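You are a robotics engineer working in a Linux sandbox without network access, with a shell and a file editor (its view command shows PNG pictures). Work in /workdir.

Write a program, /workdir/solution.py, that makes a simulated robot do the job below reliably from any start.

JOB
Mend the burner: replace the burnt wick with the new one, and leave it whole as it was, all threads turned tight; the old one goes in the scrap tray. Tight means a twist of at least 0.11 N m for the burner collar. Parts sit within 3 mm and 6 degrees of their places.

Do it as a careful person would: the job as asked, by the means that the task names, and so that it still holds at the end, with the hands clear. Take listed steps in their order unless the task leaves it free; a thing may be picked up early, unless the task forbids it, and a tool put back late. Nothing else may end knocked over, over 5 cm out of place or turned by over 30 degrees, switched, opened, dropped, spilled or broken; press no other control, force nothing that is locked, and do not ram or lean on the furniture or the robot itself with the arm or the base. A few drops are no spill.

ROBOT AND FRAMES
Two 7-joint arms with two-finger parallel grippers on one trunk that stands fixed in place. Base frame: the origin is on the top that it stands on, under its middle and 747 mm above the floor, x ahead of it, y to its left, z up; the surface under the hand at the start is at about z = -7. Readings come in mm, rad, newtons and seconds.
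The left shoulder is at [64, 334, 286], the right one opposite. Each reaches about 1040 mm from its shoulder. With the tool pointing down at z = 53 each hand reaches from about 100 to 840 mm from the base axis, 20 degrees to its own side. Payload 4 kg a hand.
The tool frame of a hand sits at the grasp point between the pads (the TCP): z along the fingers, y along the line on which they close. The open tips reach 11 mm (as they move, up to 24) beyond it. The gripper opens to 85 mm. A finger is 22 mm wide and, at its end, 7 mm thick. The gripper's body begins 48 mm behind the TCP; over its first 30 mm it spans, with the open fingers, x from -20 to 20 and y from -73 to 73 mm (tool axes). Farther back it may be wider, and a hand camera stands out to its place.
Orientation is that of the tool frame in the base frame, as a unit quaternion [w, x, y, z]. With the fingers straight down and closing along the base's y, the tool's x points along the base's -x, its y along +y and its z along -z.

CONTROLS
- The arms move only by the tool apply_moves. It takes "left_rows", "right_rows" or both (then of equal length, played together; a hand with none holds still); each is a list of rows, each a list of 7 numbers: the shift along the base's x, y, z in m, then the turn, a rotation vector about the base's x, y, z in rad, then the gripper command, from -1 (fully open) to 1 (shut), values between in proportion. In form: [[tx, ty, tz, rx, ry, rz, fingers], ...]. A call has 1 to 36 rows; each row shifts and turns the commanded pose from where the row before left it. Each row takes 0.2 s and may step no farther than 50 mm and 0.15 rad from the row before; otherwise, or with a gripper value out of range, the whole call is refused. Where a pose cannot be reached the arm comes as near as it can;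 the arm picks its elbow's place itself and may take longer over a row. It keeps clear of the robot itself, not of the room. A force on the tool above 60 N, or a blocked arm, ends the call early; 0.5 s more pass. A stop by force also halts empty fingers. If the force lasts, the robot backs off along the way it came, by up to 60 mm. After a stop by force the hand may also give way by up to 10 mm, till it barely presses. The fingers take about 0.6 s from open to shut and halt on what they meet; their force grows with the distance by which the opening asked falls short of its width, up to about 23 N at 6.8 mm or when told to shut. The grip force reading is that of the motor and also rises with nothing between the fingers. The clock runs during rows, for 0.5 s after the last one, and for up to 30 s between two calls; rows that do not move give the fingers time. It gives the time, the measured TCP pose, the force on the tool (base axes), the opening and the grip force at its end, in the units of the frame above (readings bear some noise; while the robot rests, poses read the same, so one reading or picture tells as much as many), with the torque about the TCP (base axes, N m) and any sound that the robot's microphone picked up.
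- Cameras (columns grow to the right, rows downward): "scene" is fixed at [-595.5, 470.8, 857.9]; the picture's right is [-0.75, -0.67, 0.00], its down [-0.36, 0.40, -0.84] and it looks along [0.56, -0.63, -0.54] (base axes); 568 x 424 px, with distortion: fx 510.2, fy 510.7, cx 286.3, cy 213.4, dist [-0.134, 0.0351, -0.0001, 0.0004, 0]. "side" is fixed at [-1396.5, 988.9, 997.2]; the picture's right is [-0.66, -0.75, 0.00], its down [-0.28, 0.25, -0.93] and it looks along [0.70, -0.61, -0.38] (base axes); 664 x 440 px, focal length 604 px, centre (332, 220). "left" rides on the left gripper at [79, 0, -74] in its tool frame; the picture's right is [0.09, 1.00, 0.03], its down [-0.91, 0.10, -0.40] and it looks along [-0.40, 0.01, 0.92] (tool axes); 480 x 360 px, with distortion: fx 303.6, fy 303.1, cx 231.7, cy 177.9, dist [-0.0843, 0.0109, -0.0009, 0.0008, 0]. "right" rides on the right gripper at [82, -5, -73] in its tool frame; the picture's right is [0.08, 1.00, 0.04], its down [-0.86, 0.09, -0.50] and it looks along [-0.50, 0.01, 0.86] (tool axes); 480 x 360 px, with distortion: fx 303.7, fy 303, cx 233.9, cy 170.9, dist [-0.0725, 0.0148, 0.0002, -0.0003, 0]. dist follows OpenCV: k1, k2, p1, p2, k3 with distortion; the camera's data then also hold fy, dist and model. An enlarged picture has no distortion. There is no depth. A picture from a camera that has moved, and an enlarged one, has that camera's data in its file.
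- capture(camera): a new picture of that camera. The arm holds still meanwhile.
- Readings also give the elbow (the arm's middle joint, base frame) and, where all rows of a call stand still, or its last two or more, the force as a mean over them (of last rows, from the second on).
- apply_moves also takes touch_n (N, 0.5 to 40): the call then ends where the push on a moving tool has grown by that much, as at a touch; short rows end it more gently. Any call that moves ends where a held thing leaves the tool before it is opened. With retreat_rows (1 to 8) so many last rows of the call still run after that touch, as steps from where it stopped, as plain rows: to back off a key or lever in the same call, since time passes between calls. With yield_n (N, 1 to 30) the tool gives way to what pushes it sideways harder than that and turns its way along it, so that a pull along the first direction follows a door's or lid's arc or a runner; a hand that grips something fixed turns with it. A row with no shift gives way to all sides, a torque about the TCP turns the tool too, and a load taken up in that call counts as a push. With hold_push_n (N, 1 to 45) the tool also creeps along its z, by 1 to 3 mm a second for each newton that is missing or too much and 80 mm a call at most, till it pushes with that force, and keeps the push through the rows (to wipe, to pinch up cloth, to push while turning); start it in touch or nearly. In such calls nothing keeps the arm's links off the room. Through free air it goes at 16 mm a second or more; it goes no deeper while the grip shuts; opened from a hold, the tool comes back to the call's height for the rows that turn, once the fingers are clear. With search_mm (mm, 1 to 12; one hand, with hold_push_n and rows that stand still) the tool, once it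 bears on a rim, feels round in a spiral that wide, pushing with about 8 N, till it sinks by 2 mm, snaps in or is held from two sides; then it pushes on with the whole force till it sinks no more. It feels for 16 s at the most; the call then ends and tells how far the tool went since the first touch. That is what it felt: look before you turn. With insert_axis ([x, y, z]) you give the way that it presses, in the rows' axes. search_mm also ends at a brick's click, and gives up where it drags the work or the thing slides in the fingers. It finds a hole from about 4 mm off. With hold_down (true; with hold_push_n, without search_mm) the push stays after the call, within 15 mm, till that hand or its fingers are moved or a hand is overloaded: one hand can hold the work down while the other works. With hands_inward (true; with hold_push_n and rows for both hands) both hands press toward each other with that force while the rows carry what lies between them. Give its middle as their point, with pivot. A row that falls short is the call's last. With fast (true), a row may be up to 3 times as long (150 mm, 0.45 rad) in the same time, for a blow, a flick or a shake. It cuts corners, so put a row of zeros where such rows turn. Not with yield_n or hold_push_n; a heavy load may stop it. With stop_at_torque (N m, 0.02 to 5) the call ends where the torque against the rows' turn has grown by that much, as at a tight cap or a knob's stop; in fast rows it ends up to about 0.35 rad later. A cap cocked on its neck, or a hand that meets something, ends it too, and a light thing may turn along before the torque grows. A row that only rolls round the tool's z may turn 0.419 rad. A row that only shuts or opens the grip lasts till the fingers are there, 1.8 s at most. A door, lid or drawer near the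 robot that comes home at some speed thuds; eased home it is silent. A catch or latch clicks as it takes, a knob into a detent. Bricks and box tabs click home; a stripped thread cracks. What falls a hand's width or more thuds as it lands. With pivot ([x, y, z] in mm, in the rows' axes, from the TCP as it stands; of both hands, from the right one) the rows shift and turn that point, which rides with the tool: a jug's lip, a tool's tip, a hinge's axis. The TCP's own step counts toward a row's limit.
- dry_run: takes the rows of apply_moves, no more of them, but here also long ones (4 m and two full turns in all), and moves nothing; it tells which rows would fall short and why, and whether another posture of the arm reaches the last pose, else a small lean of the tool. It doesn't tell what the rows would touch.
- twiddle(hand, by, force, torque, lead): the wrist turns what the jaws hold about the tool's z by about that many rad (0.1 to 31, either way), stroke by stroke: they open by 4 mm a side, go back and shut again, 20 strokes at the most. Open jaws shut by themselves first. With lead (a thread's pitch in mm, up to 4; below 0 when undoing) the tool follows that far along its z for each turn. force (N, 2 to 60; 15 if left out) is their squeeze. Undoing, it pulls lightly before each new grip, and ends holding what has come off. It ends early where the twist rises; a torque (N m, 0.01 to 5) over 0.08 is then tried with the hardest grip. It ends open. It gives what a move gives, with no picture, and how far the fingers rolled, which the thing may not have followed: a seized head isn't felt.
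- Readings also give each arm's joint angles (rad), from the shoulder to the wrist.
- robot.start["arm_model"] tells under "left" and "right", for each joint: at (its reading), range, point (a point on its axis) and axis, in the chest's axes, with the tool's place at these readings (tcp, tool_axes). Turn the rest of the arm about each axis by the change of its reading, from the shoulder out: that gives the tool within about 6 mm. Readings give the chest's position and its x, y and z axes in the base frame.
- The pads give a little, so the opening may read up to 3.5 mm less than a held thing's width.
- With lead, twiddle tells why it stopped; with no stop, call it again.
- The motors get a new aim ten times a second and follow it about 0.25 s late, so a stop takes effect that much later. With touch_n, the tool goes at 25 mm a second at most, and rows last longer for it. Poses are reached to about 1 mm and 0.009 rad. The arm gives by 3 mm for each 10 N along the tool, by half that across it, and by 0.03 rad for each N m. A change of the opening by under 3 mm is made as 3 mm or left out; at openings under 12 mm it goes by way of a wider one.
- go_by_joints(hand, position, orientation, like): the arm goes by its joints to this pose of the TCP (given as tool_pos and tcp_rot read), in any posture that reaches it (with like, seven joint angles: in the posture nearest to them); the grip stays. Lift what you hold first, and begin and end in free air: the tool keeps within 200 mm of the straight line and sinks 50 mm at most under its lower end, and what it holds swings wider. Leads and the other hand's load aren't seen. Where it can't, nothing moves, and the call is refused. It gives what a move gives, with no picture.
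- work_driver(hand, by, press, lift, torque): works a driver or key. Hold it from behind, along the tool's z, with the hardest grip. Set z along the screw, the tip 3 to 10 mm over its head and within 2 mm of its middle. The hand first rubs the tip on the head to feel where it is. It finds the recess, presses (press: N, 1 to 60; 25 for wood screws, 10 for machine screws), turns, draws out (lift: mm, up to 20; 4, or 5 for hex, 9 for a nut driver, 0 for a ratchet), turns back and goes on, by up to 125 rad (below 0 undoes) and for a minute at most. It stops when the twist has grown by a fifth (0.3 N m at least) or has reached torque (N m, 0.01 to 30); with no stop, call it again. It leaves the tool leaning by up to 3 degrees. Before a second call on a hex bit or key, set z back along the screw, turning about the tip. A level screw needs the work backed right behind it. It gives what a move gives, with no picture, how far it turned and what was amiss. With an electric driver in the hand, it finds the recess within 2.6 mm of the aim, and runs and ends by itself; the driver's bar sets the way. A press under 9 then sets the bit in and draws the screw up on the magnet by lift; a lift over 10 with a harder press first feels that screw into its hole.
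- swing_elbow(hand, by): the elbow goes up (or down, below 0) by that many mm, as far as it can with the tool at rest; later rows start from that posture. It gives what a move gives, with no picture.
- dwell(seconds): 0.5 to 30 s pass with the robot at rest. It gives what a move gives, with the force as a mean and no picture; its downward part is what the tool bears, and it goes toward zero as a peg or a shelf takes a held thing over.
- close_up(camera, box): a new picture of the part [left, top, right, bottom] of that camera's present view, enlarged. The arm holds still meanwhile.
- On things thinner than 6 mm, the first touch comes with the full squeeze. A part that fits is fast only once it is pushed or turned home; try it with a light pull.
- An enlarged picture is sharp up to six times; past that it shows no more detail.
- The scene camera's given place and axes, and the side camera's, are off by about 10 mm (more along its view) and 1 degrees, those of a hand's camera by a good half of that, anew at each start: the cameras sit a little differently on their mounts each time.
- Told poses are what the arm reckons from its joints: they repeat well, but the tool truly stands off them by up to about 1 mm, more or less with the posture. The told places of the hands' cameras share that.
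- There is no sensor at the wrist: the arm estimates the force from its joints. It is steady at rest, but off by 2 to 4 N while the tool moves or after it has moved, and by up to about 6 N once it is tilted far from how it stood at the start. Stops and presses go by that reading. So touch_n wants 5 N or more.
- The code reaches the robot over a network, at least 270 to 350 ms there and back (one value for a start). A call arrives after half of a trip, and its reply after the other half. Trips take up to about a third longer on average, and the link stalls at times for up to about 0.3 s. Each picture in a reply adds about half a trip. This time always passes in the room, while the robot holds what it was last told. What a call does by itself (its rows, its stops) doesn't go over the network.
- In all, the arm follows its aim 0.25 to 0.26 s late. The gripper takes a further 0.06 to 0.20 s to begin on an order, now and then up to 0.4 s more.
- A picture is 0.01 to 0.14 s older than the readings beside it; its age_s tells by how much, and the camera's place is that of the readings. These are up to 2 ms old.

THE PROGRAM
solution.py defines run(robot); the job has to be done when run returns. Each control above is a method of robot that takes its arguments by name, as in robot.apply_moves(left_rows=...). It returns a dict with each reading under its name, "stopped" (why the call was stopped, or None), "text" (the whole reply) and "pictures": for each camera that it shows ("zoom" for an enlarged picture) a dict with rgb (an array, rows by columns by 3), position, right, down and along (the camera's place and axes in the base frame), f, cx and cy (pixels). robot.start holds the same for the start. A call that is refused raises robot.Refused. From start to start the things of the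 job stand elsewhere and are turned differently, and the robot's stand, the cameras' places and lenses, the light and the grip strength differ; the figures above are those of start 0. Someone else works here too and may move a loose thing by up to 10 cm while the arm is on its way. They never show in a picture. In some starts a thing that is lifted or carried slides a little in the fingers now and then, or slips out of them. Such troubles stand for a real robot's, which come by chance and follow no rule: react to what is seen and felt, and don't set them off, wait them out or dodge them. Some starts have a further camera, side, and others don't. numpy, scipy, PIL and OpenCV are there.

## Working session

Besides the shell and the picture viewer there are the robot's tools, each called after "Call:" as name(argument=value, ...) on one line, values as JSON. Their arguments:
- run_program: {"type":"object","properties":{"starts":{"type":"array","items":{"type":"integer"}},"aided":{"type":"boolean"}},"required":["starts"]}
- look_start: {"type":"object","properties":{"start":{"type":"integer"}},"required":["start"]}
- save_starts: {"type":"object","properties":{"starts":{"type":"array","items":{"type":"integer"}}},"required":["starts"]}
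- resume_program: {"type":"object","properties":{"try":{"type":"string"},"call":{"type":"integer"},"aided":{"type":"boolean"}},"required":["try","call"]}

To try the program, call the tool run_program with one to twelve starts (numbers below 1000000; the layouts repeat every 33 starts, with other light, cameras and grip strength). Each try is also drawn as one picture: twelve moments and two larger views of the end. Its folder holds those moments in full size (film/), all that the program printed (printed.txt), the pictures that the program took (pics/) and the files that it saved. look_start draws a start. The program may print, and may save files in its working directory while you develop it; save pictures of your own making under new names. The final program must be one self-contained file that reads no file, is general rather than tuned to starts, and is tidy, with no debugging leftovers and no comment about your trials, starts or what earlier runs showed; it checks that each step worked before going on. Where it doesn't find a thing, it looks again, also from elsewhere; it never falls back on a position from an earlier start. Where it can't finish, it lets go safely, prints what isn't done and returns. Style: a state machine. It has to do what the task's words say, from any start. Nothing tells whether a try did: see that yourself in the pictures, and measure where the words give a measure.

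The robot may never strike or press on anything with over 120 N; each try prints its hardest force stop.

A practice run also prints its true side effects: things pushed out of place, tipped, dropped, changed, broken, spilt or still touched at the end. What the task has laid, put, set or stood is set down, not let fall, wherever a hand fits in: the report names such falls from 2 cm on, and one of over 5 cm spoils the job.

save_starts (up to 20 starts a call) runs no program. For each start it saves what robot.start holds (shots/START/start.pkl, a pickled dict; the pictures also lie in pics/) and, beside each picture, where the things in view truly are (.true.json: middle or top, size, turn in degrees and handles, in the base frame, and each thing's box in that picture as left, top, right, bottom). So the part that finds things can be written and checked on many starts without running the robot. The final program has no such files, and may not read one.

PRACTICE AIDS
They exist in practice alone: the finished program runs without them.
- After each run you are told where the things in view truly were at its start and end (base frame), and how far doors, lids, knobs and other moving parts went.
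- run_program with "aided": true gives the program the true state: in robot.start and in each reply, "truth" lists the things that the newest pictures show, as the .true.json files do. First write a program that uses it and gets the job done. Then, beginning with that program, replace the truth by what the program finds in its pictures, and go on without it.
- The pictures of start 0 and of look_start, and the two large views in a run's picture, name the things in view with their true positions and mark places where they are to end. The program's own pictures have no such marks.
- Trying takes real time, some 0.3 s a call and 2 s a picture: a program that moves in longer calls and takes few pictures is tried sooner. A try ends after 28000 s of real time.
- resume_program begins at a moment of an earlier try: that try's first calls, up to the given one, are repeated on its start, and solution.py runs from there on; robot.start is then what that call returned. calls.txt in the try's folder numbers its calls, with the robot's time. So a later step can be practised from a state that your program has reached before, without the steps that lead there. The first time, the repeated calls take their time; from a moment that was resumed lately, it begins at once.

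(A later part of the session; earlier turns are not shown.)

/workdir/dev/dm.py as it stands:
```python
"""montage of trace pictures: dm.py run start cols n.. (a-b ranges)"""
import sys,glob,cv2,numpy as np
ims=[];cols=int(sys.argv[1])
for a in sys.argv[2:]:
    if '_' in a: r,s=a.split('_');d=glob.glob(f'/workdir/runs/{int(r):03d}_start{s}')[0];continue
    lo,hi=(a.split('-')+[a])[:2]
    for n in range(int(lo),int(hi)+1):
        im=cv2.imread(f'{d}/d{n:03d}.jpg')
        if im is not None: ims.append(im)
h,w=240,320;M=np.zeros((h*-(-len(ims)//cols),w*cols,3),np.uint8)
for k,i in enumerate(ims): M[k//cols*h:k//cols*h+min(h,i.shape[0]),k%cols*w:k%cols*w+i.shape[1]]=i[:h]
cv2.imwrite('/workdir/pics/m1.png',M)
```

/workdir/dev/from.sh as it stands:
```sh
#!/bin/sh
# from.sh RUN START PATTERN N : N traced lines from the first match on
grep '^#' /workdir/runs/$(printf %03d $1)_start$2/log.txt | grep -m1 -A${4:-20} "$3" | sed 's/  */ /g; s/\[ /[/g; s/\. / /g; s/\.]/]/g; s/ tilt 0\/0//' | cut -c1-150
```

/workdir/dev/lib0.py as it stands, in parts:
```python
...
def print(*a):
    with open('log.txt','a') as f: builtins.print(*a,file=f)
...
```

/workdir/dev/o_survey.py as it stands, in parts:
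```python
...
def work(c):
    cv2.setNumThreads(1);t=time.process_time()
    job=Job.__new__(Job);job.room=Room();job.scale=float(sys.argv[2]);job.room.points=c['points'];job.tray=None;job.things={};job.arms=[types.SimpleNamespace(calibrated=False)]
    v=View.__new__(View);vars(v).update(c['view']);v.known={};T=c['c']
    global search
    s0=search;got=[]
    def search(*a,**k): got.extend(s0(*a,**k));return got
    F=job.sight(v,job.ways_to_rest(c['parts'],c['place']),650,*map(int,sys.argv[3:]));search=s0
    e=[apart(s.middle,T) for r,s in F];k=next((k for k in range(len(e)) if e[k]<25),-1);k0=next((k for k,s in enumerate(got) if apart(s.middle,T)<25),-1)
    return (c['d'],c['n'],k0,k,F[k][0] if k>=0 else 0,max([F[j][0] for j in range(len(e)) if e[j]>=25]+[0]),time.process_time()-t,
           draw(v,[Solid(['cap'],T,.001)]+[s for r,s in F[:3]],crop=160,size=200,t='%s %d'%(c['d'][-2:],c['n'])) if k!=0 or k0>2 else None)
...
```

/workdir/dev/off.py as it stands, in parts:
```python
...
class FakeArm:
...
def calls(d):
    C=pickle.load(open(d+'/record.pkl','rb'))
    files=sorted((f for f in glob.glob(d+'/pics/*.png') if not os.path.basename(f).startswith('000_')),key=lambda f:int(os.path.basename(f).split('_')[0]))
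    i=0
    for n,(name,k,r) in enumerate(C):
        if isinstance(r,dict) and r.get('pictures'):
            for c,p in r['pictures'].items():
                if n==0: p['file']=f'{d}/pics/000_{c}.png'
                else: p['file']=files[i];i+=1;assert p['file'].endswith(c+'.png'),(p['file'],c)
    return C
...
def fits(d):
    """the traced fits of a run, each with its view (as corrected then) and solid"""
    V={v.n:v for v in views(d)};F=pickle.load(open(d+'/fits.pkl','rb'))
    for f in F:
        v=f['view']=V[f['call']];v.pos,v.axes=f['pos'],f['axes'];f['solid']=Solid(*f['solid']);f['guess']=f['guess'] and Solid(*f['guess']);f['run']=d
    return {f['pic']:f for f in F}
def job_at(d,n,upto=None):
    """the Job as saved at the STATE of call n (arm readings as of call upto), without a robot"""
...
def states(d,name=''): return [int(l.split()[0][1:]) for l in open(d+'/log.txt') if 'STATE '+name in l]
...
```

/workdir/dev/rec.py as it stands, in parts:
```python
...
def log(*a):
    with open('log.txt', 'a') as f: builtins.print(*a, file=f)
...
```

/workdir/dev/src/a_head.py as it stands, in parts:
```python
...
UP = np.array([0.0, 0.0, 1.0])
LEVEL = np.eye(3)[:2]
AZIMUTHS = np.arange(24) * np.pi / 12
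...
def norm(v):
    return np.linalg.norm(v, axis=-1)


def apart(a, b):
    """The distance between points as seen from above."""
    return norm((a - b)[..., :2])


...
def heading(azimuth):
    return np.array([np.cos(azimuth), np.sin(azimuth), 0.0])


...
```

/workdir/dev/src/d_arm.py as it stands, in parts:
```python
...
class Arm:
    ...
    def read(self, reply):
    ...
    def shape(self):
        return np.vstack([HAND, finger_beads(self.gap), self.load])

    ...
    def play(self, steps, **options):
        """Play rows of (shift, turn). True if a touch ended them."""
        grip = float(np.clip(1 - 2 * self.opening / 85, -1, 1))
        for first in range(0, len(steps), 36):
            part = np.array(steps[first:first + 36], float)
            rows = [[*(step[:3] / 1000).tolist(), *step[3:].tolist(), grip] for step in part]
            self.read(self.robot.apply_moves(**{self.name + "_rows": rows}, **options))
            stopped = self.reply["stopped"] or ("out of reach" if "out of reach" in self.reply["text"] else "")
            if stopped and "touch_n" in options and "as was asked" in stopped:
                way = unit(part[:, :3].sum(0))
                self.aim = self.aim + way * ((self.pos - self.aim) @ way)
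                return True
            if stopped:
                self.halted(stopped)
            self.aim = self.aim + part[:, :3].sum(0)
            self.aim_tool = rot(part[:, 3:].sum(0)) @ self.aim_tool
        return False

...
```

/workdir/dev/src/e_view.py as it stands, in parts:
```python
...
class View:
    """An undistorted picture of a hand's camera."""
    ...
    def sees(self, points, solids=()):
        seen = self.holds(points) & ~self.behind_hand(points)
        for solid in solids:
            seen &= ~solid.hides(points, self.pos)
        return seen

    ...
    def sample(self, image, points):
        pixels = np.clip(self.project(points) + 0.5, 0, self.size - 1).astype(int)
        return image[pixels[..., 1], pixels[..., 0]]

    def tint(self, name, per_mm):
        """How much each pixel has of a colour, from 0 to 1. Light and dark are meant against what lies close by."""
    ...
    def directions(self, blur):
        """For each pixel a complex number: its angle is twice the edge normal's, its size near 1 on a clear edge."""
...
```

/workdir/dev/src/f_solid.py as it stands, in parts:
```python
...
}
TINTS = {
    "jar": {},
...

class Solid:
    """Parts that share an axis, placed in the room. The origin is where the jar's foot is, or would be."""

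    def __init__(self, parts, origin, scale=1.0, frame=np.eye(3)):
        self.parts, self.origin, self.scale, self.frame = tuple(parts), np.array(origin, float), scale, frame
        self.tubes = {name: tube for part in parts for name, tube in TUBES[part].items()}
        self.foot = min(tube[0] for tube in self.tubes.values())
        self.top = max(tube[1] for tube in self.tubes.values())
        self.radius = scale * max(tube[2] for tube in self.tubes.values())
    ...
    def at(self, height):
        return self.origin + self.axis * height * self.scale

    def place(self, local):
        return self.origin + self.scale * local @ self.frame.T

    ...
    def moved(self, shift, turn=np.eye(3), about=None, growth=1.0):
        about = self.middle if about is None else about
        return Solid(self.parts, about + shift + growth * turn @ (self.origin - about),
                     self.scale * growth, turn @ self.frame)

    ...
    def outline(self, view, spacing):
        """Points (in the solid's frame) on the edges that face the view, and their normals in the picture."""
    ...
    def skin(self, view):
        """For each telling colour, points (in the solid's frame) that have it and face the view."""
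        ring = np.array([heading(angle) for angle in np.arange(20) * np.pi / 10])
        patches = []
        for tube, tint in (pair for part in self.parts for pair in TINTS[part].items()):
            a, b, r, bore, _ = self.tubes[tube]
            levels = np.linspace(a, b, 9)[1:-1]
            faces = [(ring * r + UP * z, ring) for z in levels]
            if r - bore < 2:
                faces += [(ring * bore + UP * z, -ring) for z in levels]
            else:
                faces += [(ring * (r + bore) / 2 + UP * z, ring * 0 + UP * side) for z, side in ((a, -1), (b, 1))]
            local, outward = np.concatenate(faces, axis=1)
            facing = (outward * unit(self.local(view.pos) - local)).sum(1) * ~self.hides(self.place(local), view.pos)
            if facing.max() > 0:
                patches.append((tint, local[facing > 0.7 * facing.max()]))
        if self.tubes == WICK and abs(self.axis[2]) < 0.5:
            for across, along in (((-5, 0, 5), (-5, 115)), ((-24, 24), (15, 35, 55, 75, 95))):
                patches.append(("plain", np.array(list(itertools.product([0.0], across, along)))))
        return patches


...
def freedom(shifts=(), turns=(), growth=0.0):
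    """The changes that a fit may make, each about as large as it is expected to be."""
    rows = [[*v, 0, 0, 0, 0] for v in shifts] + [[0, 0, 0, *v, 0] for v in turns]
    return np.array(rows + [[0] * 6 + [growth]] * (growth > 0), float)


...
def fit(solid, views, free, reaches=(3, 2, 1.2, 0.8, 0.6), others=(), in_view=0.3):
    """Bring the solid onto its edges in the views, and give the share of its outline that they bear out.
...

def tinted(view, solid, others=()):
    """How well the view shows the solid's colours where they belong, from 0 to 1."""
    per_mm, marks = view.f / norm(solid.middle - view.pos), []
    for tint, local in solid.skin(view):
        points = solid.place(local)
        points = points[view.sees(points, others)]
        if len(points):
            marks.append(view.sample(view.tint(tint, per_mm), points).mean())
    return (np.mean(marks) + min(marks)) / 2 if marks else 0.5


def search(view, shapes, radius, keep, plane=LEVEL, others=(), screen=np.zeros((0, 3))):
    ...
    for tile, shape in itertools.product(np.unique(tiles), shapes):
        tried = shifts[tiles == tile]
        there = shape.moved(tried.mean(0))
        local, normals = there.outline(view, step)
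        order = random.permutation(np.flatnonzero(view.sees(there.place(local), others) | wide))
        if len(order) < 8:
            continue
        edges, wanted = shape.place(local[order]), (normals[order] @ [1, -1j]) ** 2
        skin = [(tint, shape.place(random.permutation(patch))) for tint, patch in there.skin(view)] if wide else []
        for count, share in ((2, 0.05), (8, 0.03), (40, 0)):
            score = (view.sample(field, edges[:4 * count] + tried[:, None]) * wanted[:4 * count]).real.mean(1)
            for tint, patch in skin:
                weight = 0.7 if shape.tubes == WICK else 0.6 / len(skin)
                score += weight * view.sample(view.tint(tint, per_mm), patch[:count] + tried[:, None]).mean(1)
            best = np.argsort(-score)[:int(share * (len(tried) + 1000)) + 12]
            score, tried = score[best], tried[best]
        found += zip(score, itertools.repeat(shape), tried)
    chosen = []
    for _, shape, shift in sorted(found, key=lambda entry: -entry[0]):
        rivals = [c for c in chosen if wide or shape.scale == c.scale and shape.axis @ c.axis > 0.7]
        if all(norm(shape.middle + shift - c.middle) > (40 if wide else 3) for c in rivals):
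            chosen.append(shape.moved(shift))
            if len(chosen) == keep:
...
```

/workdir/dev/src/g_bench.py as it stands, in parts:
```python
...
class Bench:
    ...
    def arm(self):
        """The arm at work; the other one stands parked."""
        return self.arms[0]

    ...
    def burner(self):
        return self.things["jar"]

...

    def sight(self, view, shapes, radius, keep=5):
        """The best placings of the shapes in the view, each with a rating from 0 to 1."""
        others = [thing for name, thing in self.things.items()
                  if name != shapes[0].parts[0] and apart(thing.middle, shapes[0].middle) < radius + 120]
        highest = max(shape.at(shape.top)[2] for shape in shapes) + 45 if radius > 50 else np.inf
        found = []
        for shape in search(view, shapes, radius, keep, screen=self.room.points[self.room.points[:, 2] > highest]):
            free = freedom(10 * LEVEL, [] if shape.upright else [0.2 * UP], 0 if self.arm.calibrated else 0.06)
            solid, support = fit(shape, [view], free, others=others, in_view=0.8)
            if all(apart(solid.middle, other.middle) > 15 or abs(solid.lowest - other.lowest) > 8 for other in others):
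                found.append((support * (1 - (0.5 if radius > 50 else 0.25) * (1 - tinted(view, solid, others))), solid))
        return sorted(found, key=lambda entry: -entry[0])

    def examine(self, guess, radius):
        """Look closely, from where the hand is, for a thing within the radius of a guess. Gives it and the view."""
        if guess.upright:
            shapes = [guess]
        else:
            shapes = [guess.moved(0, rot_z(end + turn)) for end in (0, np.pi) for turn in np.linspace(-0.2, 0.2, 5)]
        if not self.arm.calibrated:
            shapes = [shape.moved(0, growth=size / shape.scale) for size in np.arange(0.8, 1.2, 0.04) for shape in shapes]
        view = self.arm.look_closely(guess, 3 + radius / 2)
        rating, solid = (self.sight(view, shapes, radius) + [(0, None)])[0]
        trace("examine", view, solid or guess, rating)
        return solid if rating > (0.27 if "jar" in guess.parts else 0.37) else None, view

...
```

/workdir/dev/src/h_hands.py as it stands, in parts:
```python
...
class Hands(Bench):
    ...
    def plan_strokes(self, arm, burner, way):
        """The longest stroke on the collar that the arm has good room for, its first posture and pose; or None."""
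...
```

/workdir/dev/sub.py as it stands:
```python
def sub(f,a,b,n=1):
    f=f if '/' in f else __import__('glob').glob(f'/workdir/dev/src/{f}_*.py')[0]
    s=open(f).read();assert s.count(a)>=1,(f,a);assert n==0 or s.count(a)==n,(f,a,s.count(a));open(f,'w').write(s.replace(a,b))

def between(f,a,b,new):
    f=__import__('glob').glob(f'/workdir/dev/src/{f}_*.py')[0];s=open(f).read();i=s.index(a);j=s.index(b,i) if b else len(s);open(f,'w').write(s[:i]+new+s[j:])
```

```bash
cd /workdir && cat > dev/o1.py <<'EOF'
exec(open('/workdir/dev/off.py').read())
cases=[c for c in pickle.load(open('dev/cases3.pkl','rb')) if c['parts'][0]=='new wick'];R=pickle.load(open('dev/cands3.pkl','rb'))
X=[]
for i,(c,F) in enumerate(zip(cases,R)):
    v=View.__new__(View);vars(v).update(c['view']);v.known={};field=v.directions(0.96)
    for r,s,ok in F:
        s=Solid(*s);pm=v.f/norm(s.middle-v.pos);l,n=s.outline(v,3)
        e=(v.sample(field,s.place(l))*(n@[1,-1j])**2).real.mean()
        t=[v.sample(v.tint(t,pm),s.place(l)).mean() for t,l in s.skin(v)]
        u=fit(s,[v],freedom(.1*LEVEL),(0.6,),in_view=.8)[1]
        if len(t)==5: X.append([i,ok,e,u,*t])
X=np.array(X,float);pickle.dump(X,open('dev/X.pkl','wb'));T=X[:,1]>0
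for k in range(2,X.shape[1]): print('true',np.percentile(X[T,k],[0,5,20,50]),'false',np.percentile(X[~T,k],[10,50,90,99,100]))
from scipy.optimize import minimize
A=np.c_[X[:,2:],np.ones(len(X))];y=2*X[:,1]-1
print(minimize(lambda w:np.logaddexp(0,-y*(A@w)).sum()+.01*(w[:-1]**2).sum(),np.zeros(A.shape[1])).x)
EOF
python dev/o1.py; python - <<'EOF'
import pickle,collections
C=pickle.load(open('/workdir/dev/cases2.pkl','rb'));print(collections.Counter(c['name'] for c in C))
EOF
```

```text
true [-0.2  -0.12 -0.    0.07] false [-0.04  0.01  0.13  0.2   0.32]
true [0.19 0.25 0.31 0.35] false [0.   0.19 0.32 0.39 0.43]
true [0.06 0.58 0.81 0.94] false [0.   0.08 0.82 0.99 1.  ]
true [0.04 0.37 0.54 0.67] false [0.37 0.78 0.98 1.   1.  ]
true [0.09 0.32 0.6  0.88] false [0.55 0.93 1.   1.   1.  ]
true [0.55 0.77 1.   1.  ] false [0.14 0.5  0.83 1.   1.  ]
true [0.81 0.89 0.99 1.  ] false [0.4  0.7  0.94 1.   1.  ]
[ -2.45  13.53   7.     0.24  -0.99  12.23  12.72 -30.13]
Counter({'new wick': 111, 'old wick': 67, 'cap': 40, 'guard': 31, 'collar': 18})
```

```bash
cd /workdir/dev && grep -n "tinted\|\.skin(" src/*.py && python - <<'EOF'
from sub import *
between('f','TINTS = {','class Solid','''# The colours that tell a part, each with its weight.
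TINTS = {
    "jar": {},
    "old wick": {"rod": ("dark", 1.2), "sleeve": ("light", 0.6), "tip": ("dark", 0.5)},
    "new wick": {"rod": ("light", 1.2), "sleeve": ("light", 0.4), "tip": ("light", 0.3)},
    "collar": {"nut": ("brass", 0.6)},
    "guard": {"wall": ("rust", 0.6)},
    "cap": {"hood": ("brass", 0.3), "knob": ("dark", 0.3)},
}


''')
sub('f','"""For each telling colour, points (in the solid\'s frame) that have it and face the view."""','"""Each telling colour, its weight, and points (in the solid\'s frame) that have it and face the view."""')
sub('f','for tube, tint in (pair','for tube, (tint, weight) in (pair')
sub('f','patches.append((tint, local[','patches.append((tint, weight / len(self.parts), local[')
sub('f','patches.append(("plain", np','patches.append(("plain", 1.0, np')
between('f','def tinted(','def search(','''def colour_faults(view, solid, others=()):
    """By how much, from 0 to 1, the view falls short of each of the solid's colours, and their weights."""
    per_mm, faults = view.f / norm(solid.middle - view.pos), []
    for tint, weight, local in solid.skin(view):
        points = solid.place(local)
        points = points[view.sees(points, others)]
        if len(points):
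            faults.append((1 - view.sample(view.tint(tint, per_mm), points).mean(), weight))
    return np.array(faults or [(0.5, 0.6)]).T


''')
between('f','        skin = [(tint','            best = np.argsort(-score)','''        skin = [(view.tint(tint, per_mm), weight, shape.place(random.permutation(patch)))
                for tint, weight, patch in (there.skin(view) if wide else [])]
        for count, share in ((2, 0.05), (8, 0.03), (40, 0)):
            score = (view.sample(field, edges[:4 * count] + tried[:, None]) * wanted[:4 * count]).real.mean(1)
            for image, weight, patch in skin:
                score += weight * view.sample(image, patch[:count] + tried[:, None]).mean(1)
''')
sub('f','weight / len(self.parts), local[','weight / max(len(self.parts) - 2, 1), local[')
between('g','    def sight(','    def examine(','''    def sight(self, view, shapes, radius):
        """The best placings of the shapes in the view, each with a rating from 0 to 1."""
        others = [thing for name, thing in self.things.items()
                  if name != shapes[0].parts[0] and apart(thing.middle, shapes[0].middle) < radius + 120]
        wide, points, found = radius > 50, self.room.points, []
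        screen = points[wide & (points[:, 2] > max(shape.at(shape.top)[2] for shape in shapes) + 45)]
        for shape in search(view, shapes, radius, 8 if wide else 5, screen=screen):
            free = freedom(10 * LEVEL, [] if shape.upright else [0.2 * UP], 0 if self.arm.calibrated else 0.06)
            solid, support = fit(shape, [view], free, others=others, in_view=0.8)
            if all(apart(solid.middle, other.middle) > 15 or abs(solid.lowest - other.lowest) > 8 for other in others):
                faults, weights = colour_faults(view, solid, others)
                colour = np.exp(-faults @ weights) if wide else 1 - (faults.mean() + faults.max()) / 8
                found.append((support * colour, solid))
        return sorted(found, key=lambda entry: -entry[0])

''')
EOF
cd ..; sed -i "s/650,\*map(int,sys.argv\[3:\]))/650)/" dev/o_survey.py; export OMP_NUM_THREADS=1; (python dev/o_survey.py new 0.96; python dev/o_survey.py jar 0.96;  python dev/o_wide.py old; python dev/o_wide.py cap guard collar; python dev/o_wide.py new) > dev/bench.txt 2>&1 &
sleep 1; dev/from.sh 37 52 "STATE lay_new" 22 | cut -c1-140; dev/from.sh 37 65 "STATE lay_new" 45 | cut -c1-140
```

```text
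src/f_solid.py:198:def tinted(view, solid, others=()):
src/f_solid.py:201:    for tint, local in solid.skin(view):
src/f_solid.py:233:        skin = [(tint, shape.place(random.permutation(patch))) for tint, patch in there.skin(view)] if wide else []
src/g_bench.py:188:                found.append((support * (1 - (0.5 if radius > 50 else 0.25) * (1 - tinted(view, solid, others))), solid))
#225 STATE lay_new_wick_ready left t 456.2 cpu 186
#233 see new wick 1 [94 -236 -0] 0.56 err [-0.3 0.8 0.9] tilt 82/82 d48
#237 see new wick 1 [94 -236 -0] 0.65 err [0.4 1.1 0.9] tilt 82/82 d49
#240 felt [0.1 -0.2 -2.2] [-1.5 1.1 1.4]
#242 grip new wick 9.1
#242 SETBACK lay_new_wick_ready the fingers did not get the new wick
#255 see jar 5 [260 -170 50] 0.69 err [0.7 0.3 0 ] d50
#270 see new wick 1 [94 -236 -0] 0.57 err [0.8 1.2 0.9] tilt 82/82 d51
#277 arms [(np.float64(-0.3), 'left'), (np.float64(2.4), 'right')]
#277 STATE lay_new_wick_ready left t 565.2 cpu 231
#285 see new wick 1 [93 -236 -0] 0.58 err [0.4 1 0.9] tilt 82/82 d52
#290 see new wick 1 [94 -236 -0] 0.65 err [1.5 1.3 0.9] tilt 82/82 d53
#293 felt [0.2 -0.3 -2.1] [-1.1 1.8 2.9]
#295 grip new wick 9.1
#295 SETBACK lay_new_wick_ready the fingers did not get the new wick
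#307 see jar 5 [260 -170 50] 0.74 err [0.8 0.2 0 ] d54
#315 see new wick 1 [94 -236 -0] 0.56 err [-0.2 1 0.9] tilt 82/82 d55
#322 arms [(np.float64(-0.0), 'left'), (np.float64(2.6), 'right')]
#322 STATE lay_new_wick_ready left t 662.8 cpu 268
#330 see new wick 1 [94 -237 -0] 0.42 err [-0.1 0.2 0.9] tilt 82/82 d56
#333 see new wick 1 [94 -236 -0] 0.69 err [0.3 0.7 0.9] tilt 82/82 d57
#336 felt [0.9 -0.7 -1.9] [-0.8 2.3 2.5]
#338 grip new wick -0.4
#135 STATE lay_new_wick_ready right t 276.0 cpu 87
#144 see new wick 1 [192 -676 3] 0.54 err [0.7 -0 1.1] tilt 82/82 d32
#147 see new wick 1 [192 -677 3] 0.61 err [0.5 -0.5 1.1] tilt 82/82 d33
#150 felt [0.6 0.5 -4.9] [-0.7 0.9 1.8]
#152 grip new wick -0.6
#154 held new wick 0.75 [-0 -0.3 0.7] 1.1 err [0.6 -1.1 0.1] tilt 82/81 d34
#155 SETBACK lay_new_wick_ready stopped (right hand): the held thing left the tool; the commanded pose is now the measured
#167 see jar 5 [272 -564 52] 0.72 err [-0 -1 0.7] d35
#176 see new wick 1 [123 -657 3] 0.60 err [0.2 0.6 1.1] tilt 82/82 d36
#197 arms [(np.float64(-0.0), 'right')]
#197 STATE lay_new_wick_ready right t 405.8 cpu 121
#205 see new wick 1 [123 -658 3] 0.62 err [0.2 0.2 1.1] tilt 82/82 d37
#208 see new wick 1 [123 -658 3] 0.66 err [-0.1 0.4 1.1] tilt 82/82 d38
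#211 felt [-0.5 -0.1 -5 ] [0.7 0 1.4]
#213 grip new wick -0.6
#215 held new wick 0.73 [-1 -0.2 1.4] 0.7 err [0.2 -1.2 0.2] tilt 82/83 d39
#216 SETBACK lay_new_wick_ready stopped (right hand): the held thing left the tool; the commanded pose is now the measured
#228 see jar 5 [272 -564 52] 0.80 err [-0 -0.7 0.7] d40
#237 see new wick 1 [217 -664 3] 0.62 err [-0.1 0 1.1] tilt 82/82 d41
#245 see new wick 1 [217 -664 3] 0.58 err [0.2 0.4 1.1] tilt 82/82 d42
#253 arms [(np.float64(0.2), 'right')]
#253 STATE lay_new_wick_ready right t 525.0 cpu 154
#261 see new wick 1 [217 -664 3] 0.60 err [-0.4 -0.1 1.1] tilt 82/82 d43
#264 see new wick 1 [216 -664 3] 0.69 err [-0.7 -0.4 1.1] tilt 82/82 d44
#267 felt [0.1 0.2 -2.8] [-1 -0.4 3.1]
#269 grip new wick -0.6
#271 held new wick 0.71 [0.4 -0.2 0.9] 0.8 err [0.3 -0.1 0.4] tilt 83/83 d45
#272 SETBACK lay_new_wick_ready stopped (right hand): the held thing left the tool; the commanded pose is now the measured
#284 see jar 5 [272 -564 52] 0.80 err [-0 -0.7 0.7] d46
#292 see new wick 1 [274 -810 3] 0.60 err [0.4 -0 1.1] tilt 82/82 d47
#307 arms [(np.float64(0.3), 'right')]
#307 STATE lay_new_wick_ready right t 634.6 cpu 189
#315 see new wick 1 [275 -811 3] 0.61 err [0.5 -0.7 1.1] tilt 82/82 d48
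#319 see new wick 1 [274 -810 3] 0.68 err [0 -0 1.1] tilt 82/82 d49
#322 felt [1.2 0.1 -3.5] [0.2 0.8 2.4]
#324 grip new wick -0.4
#326 held new wick 0.61 [-0.2 -0.5 0.9] 0.4 err [0.4 0.3 -0 ] tilt 82/83 d50
#328 held new wick 0.59 [-0.7 -0.4 1 ] 0.4 err [0.2 -0.5 -0.8] tilt 82/83 d51
#331 down ('new wick',) [0.7 -0.7 -1.8] [-1.7 -0.2 2.7]
#335 see new wick 1 [187 -633 3] 0.71 err [0.1 -0.4 1.1] tilt 82/82 d52
#335 STATE take_cap_off right t 711.9 cpu 205
#339 see jar 5 [272 -564 52] 0.79 err [0.1 -1 0.7] d53
#343 grip cap -0.0
#345 lifted? 0.71 0.43
#347 held cap 0.83 [-0.4 -0.3 7.8] -0.1 err [0.6 -0.1 -0.1] d54
#349 held cap 0.90 [0.2 -0 1 ] -0.1 err [0.2 0.2 -0.4] d55
```

```bash
cd /workdir && cat > dev/o1.py <<'EOF'
exec(open('/workdir/dev/off.py').read())
d='runs/037_start65';C=pickle.load(open(d+'/record.pkl','rb'));F=pickle.load(open(d+'/fits.pkl','rb'))
for f in F:
    if f['kind']=='held' and f['solid'][0][0].endswith('wick'):
        s=Solid(*f['solid']);r=C[f['call']-1][2];a=FakeArm(r,'right');print(f['call'],[((s.at(h)-a.pos)@a.tool).round(1) for h in(71.6,81,90.7)],a.tool[:,2].round(2),r['right_gripper_force'],r['right_finger_gap'])
for n in (155,216,272,327):
    print(n,C[n][0],np.round(C[n][1]['like'],2),C[n-2][2]['right_joint angles'],C[n][2]['right_joint angles'],C[n][2]['right_finger_gap'],C[n][2]['time']-C[n-1][2]['time'],C[n][2]['text'][-260:].replace('\n','|'))
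print(C[156][1] if C[156][0]!='apply_moves' else '', C[156][2]['text'][-300:])
EOF
python dev/o1.py; python dev/dm.py 4 37_65 33 34 39 45 50 37_52 49 53 57
```

```text
154 [array([-13.3,  -0.3,  17. ]), array([-4.4, -0.3, 15.7]), array([ 4.8, -0.2, 14.4])] [-0.01 -0.01 -1.  ] 32.2 11.3
215 [array([12.9, -0.1, 18.2]), array([ 3.9, -0. , 17.2]), array([-5.3, -0. , 16.2])] [ 0.01 -0.01 -1.  ] 32.4 11.3
271 [array([12.7, -0.2, 14.6]), array([ 3.8, -0.2, 15.8]), array([-5.4, -0.2, 17.2])] [ 0.19  0.18 -0.97] 32.7 11.3
326 [array([19.3,  0.5, 20.7]), array([10.4,  0.5, 19.6]), array([ 1.2,  0.5, 18.5])] [-0.01 -0.29 -0.96] 33.0 11.5
328 [array([18.6,  0.1, 21.8]), array([ 9.6,  0.1, 20.8]), array([ 0.4,  0.1, 19.8])] [ 0.01 -0.01 -1.  ] 32.9 11.5
482 [array([ 8.5,  0.2, 30. ]), array([ 2.6,  0.2, 23.2]), array([-3.4,  0.2, 16.1])] [-0.57 -0.32 -0.76] 32.2 11.5
485 [array([ 8.2, -0.3, 29.4]), array([ 2.3, -0.3, 22.6]), array([-3.8, -0.3, 15.7])] [-0.57  0.33 -0.75] 33.1 11.5
516 [array([ 8.4, -0.8, 31.1]), array([ 2.5, -0.7, 24.4]), array([-3.7, -0.7, 17.5])] [-0.56  0.34 -0.76] 32.5 11.5
519 [array([ 8.1, -0.3, 31.3]), array([ 2.2, -0.3, 24.6]), array([-3.9, -0.3, 17.6])] [ 0.57  0.33 -0.75] 32.4 11.5
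528 [array([10. , -0.2, 34.3]), array([ 3.9, -0.2, 27.6]), array([-2.4, -0.1, 20.8])] [ 0.58  0.33 -0.75] 33.5 11.5Traceback (most recent call last):
  File "/workdir/dev/o1.py", line 7, in <module>
    print(n,C[n][0],np.round(C[n][1]['like'],2),C[n-2][2]['right_joint angles'],C[n][2]['right_joint angles'],C[n][2]['right_finger_gap'],C[n][2]['time']-C[n-1][2]['time'],C[n][2]['text'][-260:].replace('\n','|'))
                                                                                                                                                          ~~~~~~~~~^^^^^^^^
KeyError: 'time'
```

View /workdir/pics/m1.png

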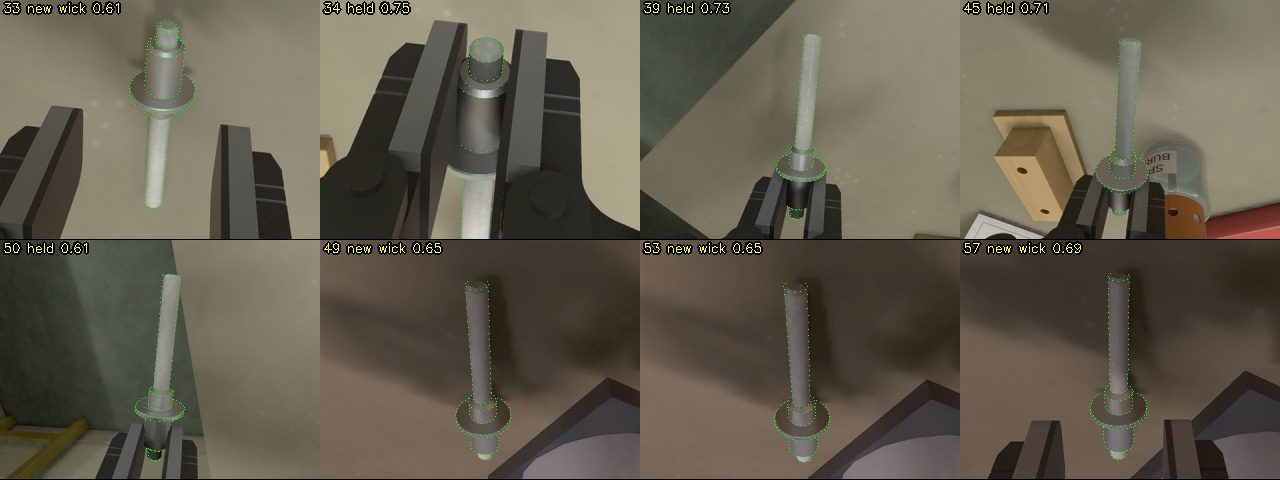

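```bash
cd /workdir && cat > dev/o1.py <<'EOF'
exec(open('/workdir/dev/off.py').read())
d='runs/037_start65';C=pickle.load(open(d+'/record.pkl','rb'))
for n in (155,216,272,327):
    print(n,C[n][0],np.round(C[n][1]['like'],2),np.round(C[n][1]['position']),'\n  from',C[n-2][2]['right_joint angles'],C[n-2][2]['right_tool_pos'],'\n  to',C[n][2]['right_joint angles'],C[n][2]['right_tool_pos'],C[n][2]['right_finger_gap'],C[n][2]['right_gripper_force'],C[n][2]['time']-C[n-2][2]['time'],[l for l in C[n][2]['text'].split('\n') if 'sound' in l or 'heard' in l or 'thud' in l])
    for m in (1,2): print('   ',C[n+m][0],C[n+m][2].get('right_finger_gap'))
print(C[155][2]['text'][-700:])
EOF
python dev/o1.py; cat dev/bench.txt
```

```text
155 go_by_joints [-1.61  0.39 -0.45  2.25  0.32  0.57  0.4 ] [ 153. -619.  102.] 
  from [-1.567, 0.51, -0.41, 2.004, 0.335, 0.688, -1.374] [171.7, -698.0, 103.7] 
  to [-1.566, 0.405, -0.391, 2.197, 0.29, 0.585, 0.068] [157.1, -636.0, 102.6] 0.0 24.9 5.699999999999989 []
    apply_moves 31.9
    apply_moves 31.9
216 go_by_joints [-1.17  0.68 -0.21  1.61  0.14  0.87 -1.71] [ 321. -754.  104.] 
  from [-1.457, 0.428, -0.157, 2.1, 0.098, 0.613, -2.557] [145.9, -675.4, 104.5] 
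  to [-1.281, 0.581, -0.195, 1.799, 0.129, 0.775, -2.044] [248.9, -732.4, 105.1] 0.0 24.1 3.400000000000034 []
    apply_moves 31.9
    apply_moves 31.9
272 go_by_joints [-1.27  0.65 -0.    1.69 -0.35  0.89 -1.11] [ 277. -748.  103.] 
  from [-1.096, 0.504, 0.243, 2.009, -0.476, 0.833, -0.705] [233.7, -647.1, 103.7] 
  to [-1.281, 0.653, -0.014, 1.693, -0.339, 0.892, -1.114] [275.7, -745.0, 102.8] 0.0 27.1 3.1000000000000227 []
    apply_moves 31.9
    apply_moves 31.9
327 go_by_joints [-0.35  0.63  1.12  2.13 -0.79  0.86 -1.71] [ 218. -650.  106.] 
  from [-0.396, 0.801, 0.977, 1.777, -0.815, 0.71, -1.527] [309.6, -807.8, 107.2] 
  to [-0.353, 0.625, 1.112, 2.133, -0.784, 0.86, -1.717] [217.7, -649.5, 106.3] 11.5 32.9 2.800000000000068 []
    close_up None
    apply_moves 11.5
, -1.9]
left_ft_torque: [0.32, -0.05, 0.13]
left_finger_gap: 85.2
left_gripper_force: 0.0
left_joint angles: [0.979, -0.33, 0.01, 0.602, -0.061, 0.4, 0.038]
left_elbow: [-11.9, 446.0, 684.0]
right_tool_pos: [157.1, -636.0, 102.6]
right_tcp_rot: [0.003, 0.902, -0.431, -0.002]
right_contact_force: [0.5, -0.2, 0.0]
right_ft_torque: [0.09, -0.04, -0.09]
right_finger_gap: 0.0
right_gripper_force: 24.9
right_joint angles: [-1.566, 0.405, -0.391, 2.197, 0.29, 0.585, 0.068]
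right_elbow: [54.9, -493.9, 672.9]
chest position: [-0.1, -0.2, 285.8]
chest axes: [[1.0, 0.0, 0.0], [0.0, 1.0, 0.0], [0.0, 0.0, 1.0]]
stopped (right hand): the held thing left the tool; the commanded pose is now the measured one
```

```bash
cd /workdir && cat > dev/creep.py <<'EOF'
"""creep.py RUN..: how held wicks move in the fingers between checks"""
exec(open('/workdir/dev/off.py').read())
oth=[]
for d in sorted(sum((glob.glob(f'runs/{int(r):03d}_start*') for r in sys.argv[1:]),[])):
    if not os.path.exists(d+'/fits.pkl'): continue
    C=pickle.load(open(d+'/record.pkl','rb'));F=[f for f in pickle.load(open(d+'/fits.pkl','rb')) if f['kind']=='held' and f['solid'][0][0].endswith('wick')]
    G=[int(l.split()[0][1:]) for l in open(d+'/log.txt') if ' grip ' in l];by={}
    for f in F:
        g=max(x for x in G if x<f['call']);h='left' if 'left_rows' in C[g][1] else 'right';r=next(C[m][2] for m in range(f['call'],0,-1) if isinstance(C[m][2],dict) and h+'_tool_pos' in C[m][2])
        a=FakeArm(r,h);s=Solid(*f['solid']);by.setdefault(g,[]).append((r['time']-C[g][2]['time'],(s.at(81)-a.pos)@a.tool,s.axis@a.tool))
    for g,L in by.items():
        end=min([x for x in G if x>g]+[len(C)]);lost=[C[m][2]['time']-C[g][2]['time'] for m in range(g,end) if isinstance(C[m][2],dict) and 'left the tool' in (C[m][2].get('stopped') or '')]
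        if abs(L[0][2][2])<.55 or lost: print(d[5:],g,'ax %.2f'%L[0][2][2],*['t%.0f x%.1f z%.1f |'%(t,p[0],p[2]) for t,p,_ in L],'LOST %.0f'%lost[0] if lost else '')
        elif len(L)>1: oth.append(np.r_[L[1][0]-L[0][0],L[1][1]-L[0][1]])
print(len(oth),np.percentile(oth,[0,10,50,90,100],axis=0))
EOF
python dev/creep.py 32 33 34 35 36 37
```

```text
032_start25 255 ax -0.09 t5 x4.3 z17.4 | t13 x3.5 z17.9 | 
033_start12 415 ax -0.53 t5 x4.5 z22.0 | t20 x4.3 z22.2 | t39 x6.1 z24.4 | t45 x6.1 z24.8 | t50 x6.3 z24.4 | 
033_start17 371 ax -0.10 t5 x4.0 z17.2 | t14 x3.9 z17.6 | 
033_start19 256 ax 0.25 t5 x-35.0 z31.8 | t14 x-35.4 z31.8 | 
033_start21 243 ax -0.53 t5 x5.2 z21.5 | t20 x3.4 z21.5 | 
033_start5 251 ax -0.53 t5 x5.0 z21.0 | t17 x4.9 z21.2 | t72 x5.0 z21.5 | 
033_start9 239 ax -0.53 t5 x5.9 z23.0 | t17 x6.2 z23.1 | 
034_start15 146 ax -0.40 t5 x5.7 z20.0 | t14 x5.8 z20.6 | 
034_start15 399 ax -0.75 t5 x3.5 z25.0 | LOST 14
034_start16 145 ax -0.08 t5 x5.5 z22.1 | t8 x5.3 z21.9 | 
034_start18 130 ax -0.11 t5 x4.3 z18.2 | t12 x4.6 z17.6 | 
034_start31 163 ax -0.41 t5 x5.3 z19.3 | t14 x5.1 z19.7 | 
034_start7 257 ax -0.53 t5 x4.5 z22.3 | t16 x4.5 z22.1 | 
035_start0 374 ax 0.15 t5 x2.9 z17.5 | t33 x3.0 z17.4 | 
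035_start10 132 ax -0.11 t5 x4.0 z17.6 | t8 x3.7 z17.6 | 
035_start13 379 ax -0.53 t5 x4.1 z22.1 | t14 x4.2 z22.2 | 
035_start14 149 ax 0.13 t5 x-5.3 z17.0 | t16 x-5.4 z16.5 | 
035_start16 145 ax -0.10 t5 x4.8 z17.6 | t8 x5.4 z17.3 | 
035_start22 269 ax -0.54 t5 x4.8 z23.4 | t16 x5.0 z22.7 | 
035_start24 285 ax -0.53 t5 x4.5 z23.0 | t20 x4.4 z23.4 | 
035_start27 127 ax -0.01 t5 x-6.1 z15.9 | t10 x-6.8 z16.9 | 
035_start3 149 ax 0.15 t5 x2.9 z15.4 | t13 x2.8 z14.7 | 
035_start8 300 ax -0.53 t5 x5.1 z22.1 | t15 x5.0 z22.5 | 
036_start11 151 ax -0.10 t5 x4.8 z16.8 | t8 x4.3 z17.9 | 
036_start11 793 ax 0.51 t5 x42.1 z54.0 | t29 x41.2 z54.0 | 
036_start15 157 ax -0.27 t5 x-6.2 z17.2 | 
036_start2 151 ax -0.10 t5 x4.8 z16.3 | t8 x5.1 z15.5 | 
036_start2 394 ax -0.10 t5 x4.4 z16.9 | t10 x4.3 z17.4 | 
036_start2 492 ax -0.53 t5 x5.1 z21.8 | t15 x5.5 z22.0 | 
036_start25 135 ax -0.13 t5 x-5.5 z18.2 | t8 x-5.8 z17.6 | 
036_start28 300 ax -0.53 t5 x5.0 z22.7 | t12 x5.4 z22.4 | 
036_start28 398 ax -0.41 t5 x-7.0 z19.7 | t8 x-6.8 z20.0 | 
036_start29 127 ax -0.10 t5 x3.4 z17.0 | t14 x2.9 z17.3 | 
036_start29 482 ax -0.40 t5 x5.4 z19.0 | t14 x6.1 z18.9 | 
036_start30 127 ax -0.00 t5 x-5.5 z17.9 | t28 x-5.8 z17.9 | 
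036_start30 484 ax 0.01 t5 x5.7 z16.7 | t18 x6.4 z17.7 | 
036_start32 161 ax -0.13 t5 x-5.0 z17.1 | 
036_start32 219 ax -0.10 t5 x3.7 z18.4 | t12 x4.5 z17.8 | 
037_start42 133 ax -0.41 t5 x-11.3 z22.6 | t12 x-10.7 z21.3 | 
037_start45 287 ax -0.52 t5 x4.6 z22.0 | t18 x4.3 z22.2 | 
037_start48 195 ax -0.27 t5 x-7.2 z16.9 | t13 x-7.2 z17.1 | 
037_start51 126 ax -0.10 t5 x4.4 z18.1 | t9 x4.1 z18.3 | 
037_start52 338 ax 0.15 t5 x-36.6 z27.2 | t16 x-37.8 z39.4 | 
037_start63 132 ax 0.12 t5 x-4.2 z17.2 | t11 x-4.4 z16.8 | 
037_start65 152 ax -0.14 t5 x-4.4 z15.7 | LOST 11
037_start65 213 ax -0.11 t5 x3.9 z17.2 | LOST 8
037_start65 269 ax 0.14 t5 x3.8 z15.8 | LOST 8
037_start65 324 ax -0.12 t5 x10.4 z19.6 | t8 x9.6 z20.8 | 
80 [[ 3.   -2.71 -1.04 -0.84]
 [ 8.48 -0.75 -0.52 -0.55]
 [10.1  -0.17 -0.05 -0.05]
 [13.72  0.52  0.42  0.67]
 [23.    1.    1.02  5.51]]
```

```bash
cd /workdir && cat > dev/o1.py <<'EOF'
exec(open('/workdir/dev/off.py').read())
d='runs/037_start52';C=pickle.load(open(d+'/record.pkl','rb'));F={f['call']:f for f in pickle.load(open(d+'/fits.pkl','rb'))}
for n,m in((237,242),(290,295),(333,338)):
    s=Solid(*F[n]['solid']);h='left' if 'left_rows' in C[m][1] else 'right';a=FakeArm(C[m][2],h);print(h,[((s.at(x)-a.pos)@a.tool).round(1) for x in(71.6,81,90.7)],a.tool[:,2].round(2))
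EOF
python dev/o1.py; cat dev/bench.txt; dev/from.sh 37 48 "STATE choose_arm" 8 | cut -c1-140; dev/from.sh 37 48 "STATE unscrew" 22 | cut -c1-140;  dev/from.sh 37 48 "STATE tighten" 16 | cut -c1-140
```

```text
left [array([ 9.9, -0. , 14.3]), array([ 1.4, -0. , 17.7]), array([-7.3, -0.1, 21.3])] [-0.43 -0.25 -0.87]
left [array([ 9.8, -0.4, 14. ]), array([ 1.3, -0.3, 17.5]), array([-7.5, -0.3, 21.1])] [-0.44 -0.25 -0.87]
left [array([-27.4,  -0.9,  25. ]), array([-36.5,  -1. ,  26.2]), array([-45.9,  -1. ,  27.5])] [-0.23 -0.13 -0.96]
70 search [(0, 67), (1, 3)] rated [(0, 69), (1, 1)] true [0.11 0.15 0.25] false [0.1  0.14 0.24] t 7.5
t1#30 k1/1 0.14/0.17;
74 search [(0, 72), (1, 2)] rated [(0, 74)] true [0.36 0.43 0.55] false [0.28 0.33 0.39] t 0.6

#147 STATE choose_arm left t 324.4 cpu 117
#147 arms []
#152 see jar 5 [92 -219 49] 0.79 err [1.1 0.5 0.6] d33
#156 grip jar 1.7
#160 down ('jar', 'old wick', 'collar', 'guard', 'cap') [0.4 -0.2 0.3] [1.1 -1.9 -3.7]
#164 see jar 5 [117 -219 49] 0.76 err [0.4 0.9 0.6] d34
#164 STATE lay_new_wick_ready left t 357.2 cpu 119
#174 see new wick 1 [331 -155 1] 0.24 err [174.3 119.8 0.4] tilt 82/82 d35
#175 see new wick 1 [341 -205 1] 0.18 err [183.9 69.9 0.4] tilt 82/82 d36
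#251 STATE unscrew_collar left t 551.7 cpu 153
#255 see jar 3 [117 -219 39] 0.57 err [0.2 -0.3 0.6] d51
#255 label 0.00 102 err -44.0
#257 see jar 3 [117 -219 39] 0.58 err [0.2 -0.2 0.6] d52
#257 label 0.00 72 err -74.0
#260 see jar 3 [117 -219 39] 0.55 err [0 -0.1 0.6] d53
#260 label 0.31 147 err 1.0
#267 see jar 3 [117 -219 39] 0.54 err [-0.3 -0.4 0.6] d54
#267 label 0.97 144 err -2.0
#267 SETBACK unscrew_collar the left arm has no room to turn the collar
#278 see jar 3 [117 -219 39] 0.58 err [0 -0.2 0.6] d55
#283 on collar 0.87 [-0 -0 0.4] 0.4 err [0 -0.2 0.8] d56
#300 arms []
#303 see jar 3 [117 -219 39] 0.61 err [0.3 -0.1 0.6] d57
#307 grip jar 1.7
#311 down ('jar', 'old wick', 'collar') [0.4 -0.5 0.3] [1.5 -2.5 -0.8]
#315 see jar 3 [143 -220 39] 0.62 err [0.7 -0.3 0.6] d58
#315 STATE unscrew_collar left t 684.1 cpu 169
#321 see jar 3 [142 -220 39] 0.57 err [0.3 -0.5 0.6] d59
#327 stroke [142.1 -221 74 ] F [1.4 -0.3 1.6] Tz 0.15 gap 30.4 | jar [142.0, -221.0, 25.0] -119.0 col [50.0, 64.0] 0 rel 112.0
#332 see jar 3 [142 -221 39] 0.54 err [-0.4 -0.2 0.6] d60
#337 stroke [140.7 -221.1 76.7] F [2.5 -0.5 0.1] Tz 0.17 gap 31.3 | jar [141.0, -221.0, 25.0] -118.0 col [51.0, 64.0] 0 rel -122.0
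#342 see jar 3 [141 -221 39] 0.49 err [-0.2 0.1 0.6] d61
#582 STATE tighten_collar left t 1267.8 cpu 192
#585 see jar 3 [138 -223 39] 0.49 err [0.2 0.8 0.6] d97
#585 label 1.00 139 err -1.0
#589 see jar 3 [138 -223 39] 0.50 err [0.5 0.6 0.6] d98
#595 stroke [116.6 -219.8 76.9] F [1.2 -0.7 -1.7] Tz 0.35 gap 31.3 | jar [117.0, -220.0, 25.0] -130.0 col [50.0, 63.0] 0 rel 63.0
#599 see jar 3 [117 -220 39] 0.55 err [0.3 -0.1 0.6] d99
#600 SETBACK tighten_collar the left arm has no room or reach for this step
#613 see jar 3 [117 -220 39] 0.52 err [0 0.3 0.6] d100
#622 on collar 0.63 [0.2 -0.1 -0.1] 0.3 err [0.2 0.2 0.4] d101
#634 arms []
#640 see jar 3 [117 -220 39] 0.60 err [0.3 0.4 0.6] d102
#644 grip jar 1.7
#648 down ('jar', 'new wick', 'collar') [-0.4 0.6 -0.1] [4 -1.2 -1.4]
#652 see jar 3 [141 -219 39] 0.60 err [0.1 1.1 0.6] d103
#652 STATE tighten_collar left t 1410.3 cpu 208
#659 see jar 3 [140 -219 39] 0.53 err [-0.6 0.8 0.6] d104
#659 label 1.00 139 err -1.0
```

```bash
cd /workdir && for d in runs/03[3-7]_*; do echo -n "${d#runs/0} $(grep -m1 ' arms ' $d/log.txt | sed "s/.*arms//; s/np.float64//g; s/[(),']//g; s/eft//; s/ight//"); "; done | sed 's/_start/_/g'; echo; cat dev/bench.txt | tail -n +5
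cat > dev/o1.py <<'EOF'
exec(open('/workdir/dev/off.py').read())
for d in ('runs/037_start48','runs/035_start0','runs/035_start1','runs/035_start8'):
  job=job_at(d,states(d,'choose_arm')[0]);print(d,job.burner.origin.round())
  for dist in (0,25,40,60,85):
    t=time.time();out=[]
    for a in AZIMUTHS[:1 if dist==0 else 24]:
        shift=dist*heading(a);beyond=job.burner.origin+max(dist,85)*heading(a)
        for arm in job.arms:
            if 280<apart(job.burner.origin+shift,arm.chain.foot)<690 and (not dist or (apart(job.bare,beyond)<6).any()):
                p=job.plan_strokes(arm,job.burner.moved(shift),1)
                if p: out.append('%s%.0f:%.1f/%.1f'%(arm.name[0],np.degrees(a),p[0],p[1]))
    print(' ',dist,*out,'%.0fs'%(time.time()-t))
EOF
OMP_NUM_THREADS=1 python dev/o1.py
```

```text
33_0  [0.9 l]; 33_11  []; 33_12  [3.7 r 5.8 l]; 33_17  [3.8 l 6.1 r]; 33_19  [-0.5 l 2.3 r]; 33_21  [0.3 r]; 33_5  [-0.5 r]; 33_9  [-0.1 l]; 34_0  [1.9 l]; 34_11  []; 34_15  []; 34_16  [3.0 l 5.5 r]; 34_18  [-0.0 l]; 34_26  [-0.5 l 1.2 r]; 34_31  [2.1 l]; 34_4  [0.7 r]; 34_6  [-0.5 r]; 34_7  [-0.3 l]; 35_0  [1.2 l]; 35_1  [-0.4 l]; 35_10  [-0.4 l 1.5 r]; 35_13  [-0.5 l]; 35_14  [0.2 l]; 35_16  [2.3 l 4.8 r]; 35_22  [-0.4 l]; 35_23  [1.4 l 3.8 r]; 35_24  [-0.4 l 1.4 r]; 35_27  [-0.5 l 1.2 r]; 35_3  [-0.3 l 2.4 r]; 35_8  [0.0 l]; 36_11  []; 36_15  []; 36_2  [-0.4 r]; 36_20  [-0.4 l 2.3 r]; 36_25  [-0.4 l 1.2 r]; 36_28  [-0.3 l 1.9 r]; 36_29  [0.5 l]; 36_30  [-0.4 r 1.1 l]; 36_32  [0.0 r]; 36_9  [-0.2 l]; 37_37  [0.9 r]; 37_39  [-0.4 r]; 37_42  [-0.3 l]; 37_44  []; 37_45  [-0.0 r 1.9 l]; 37_48  []; 37_51  [0.0 l]; 37_52  [-0.4 l 2.4 r]; 37_59  [-0.5 l 1.3 r]; 37_63  [-0.4 r 1.1 l]; 37_64 ; 37_65  [0.1 r]; 
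67 Counter({0: 55, -1: 9, 1: 2, 3: 1}) true [0.06 0.1  0.17] false [0.07 0.11 0.15]
20#395 k-1 0.00/0.07 e27 d315; 20#412 k1 0.14/0.15 e1 d466; 12#580 k-1 0.00/0.06 e64 d330; 12#595 k-1 0.00/0.11 e181 d481; 21#418 k3 0.06/0.07 e8 d299; 21#438 k-1 0.00/0.09 e142 d448; 11#547 k-1 0.00/0.05 e95 d650; 11#780 k-1 0.00/0.08 e69 d550; 15#421 k-1 0.00/0.06 e81 d325; 15#519 k-1 0.00/0.06 e59 d408; 15#722 k-1 0.00/0.07 e61 d556; 26#519 k1 0.11/0.12 e2 d477;
89 Counter({0: 87, -1: 1, 4: 1}) true [0.33 0.51 0.71] false [0.32 0.42 0.58]
t0#192 k-1 0.00/0.27 e50 d334; 12#392 k4 0.33/0.58 e5 d605;
Still running in the background as job /tmp/bash_jobs.1000/bbd47248d2e7 (pid 9646).
```

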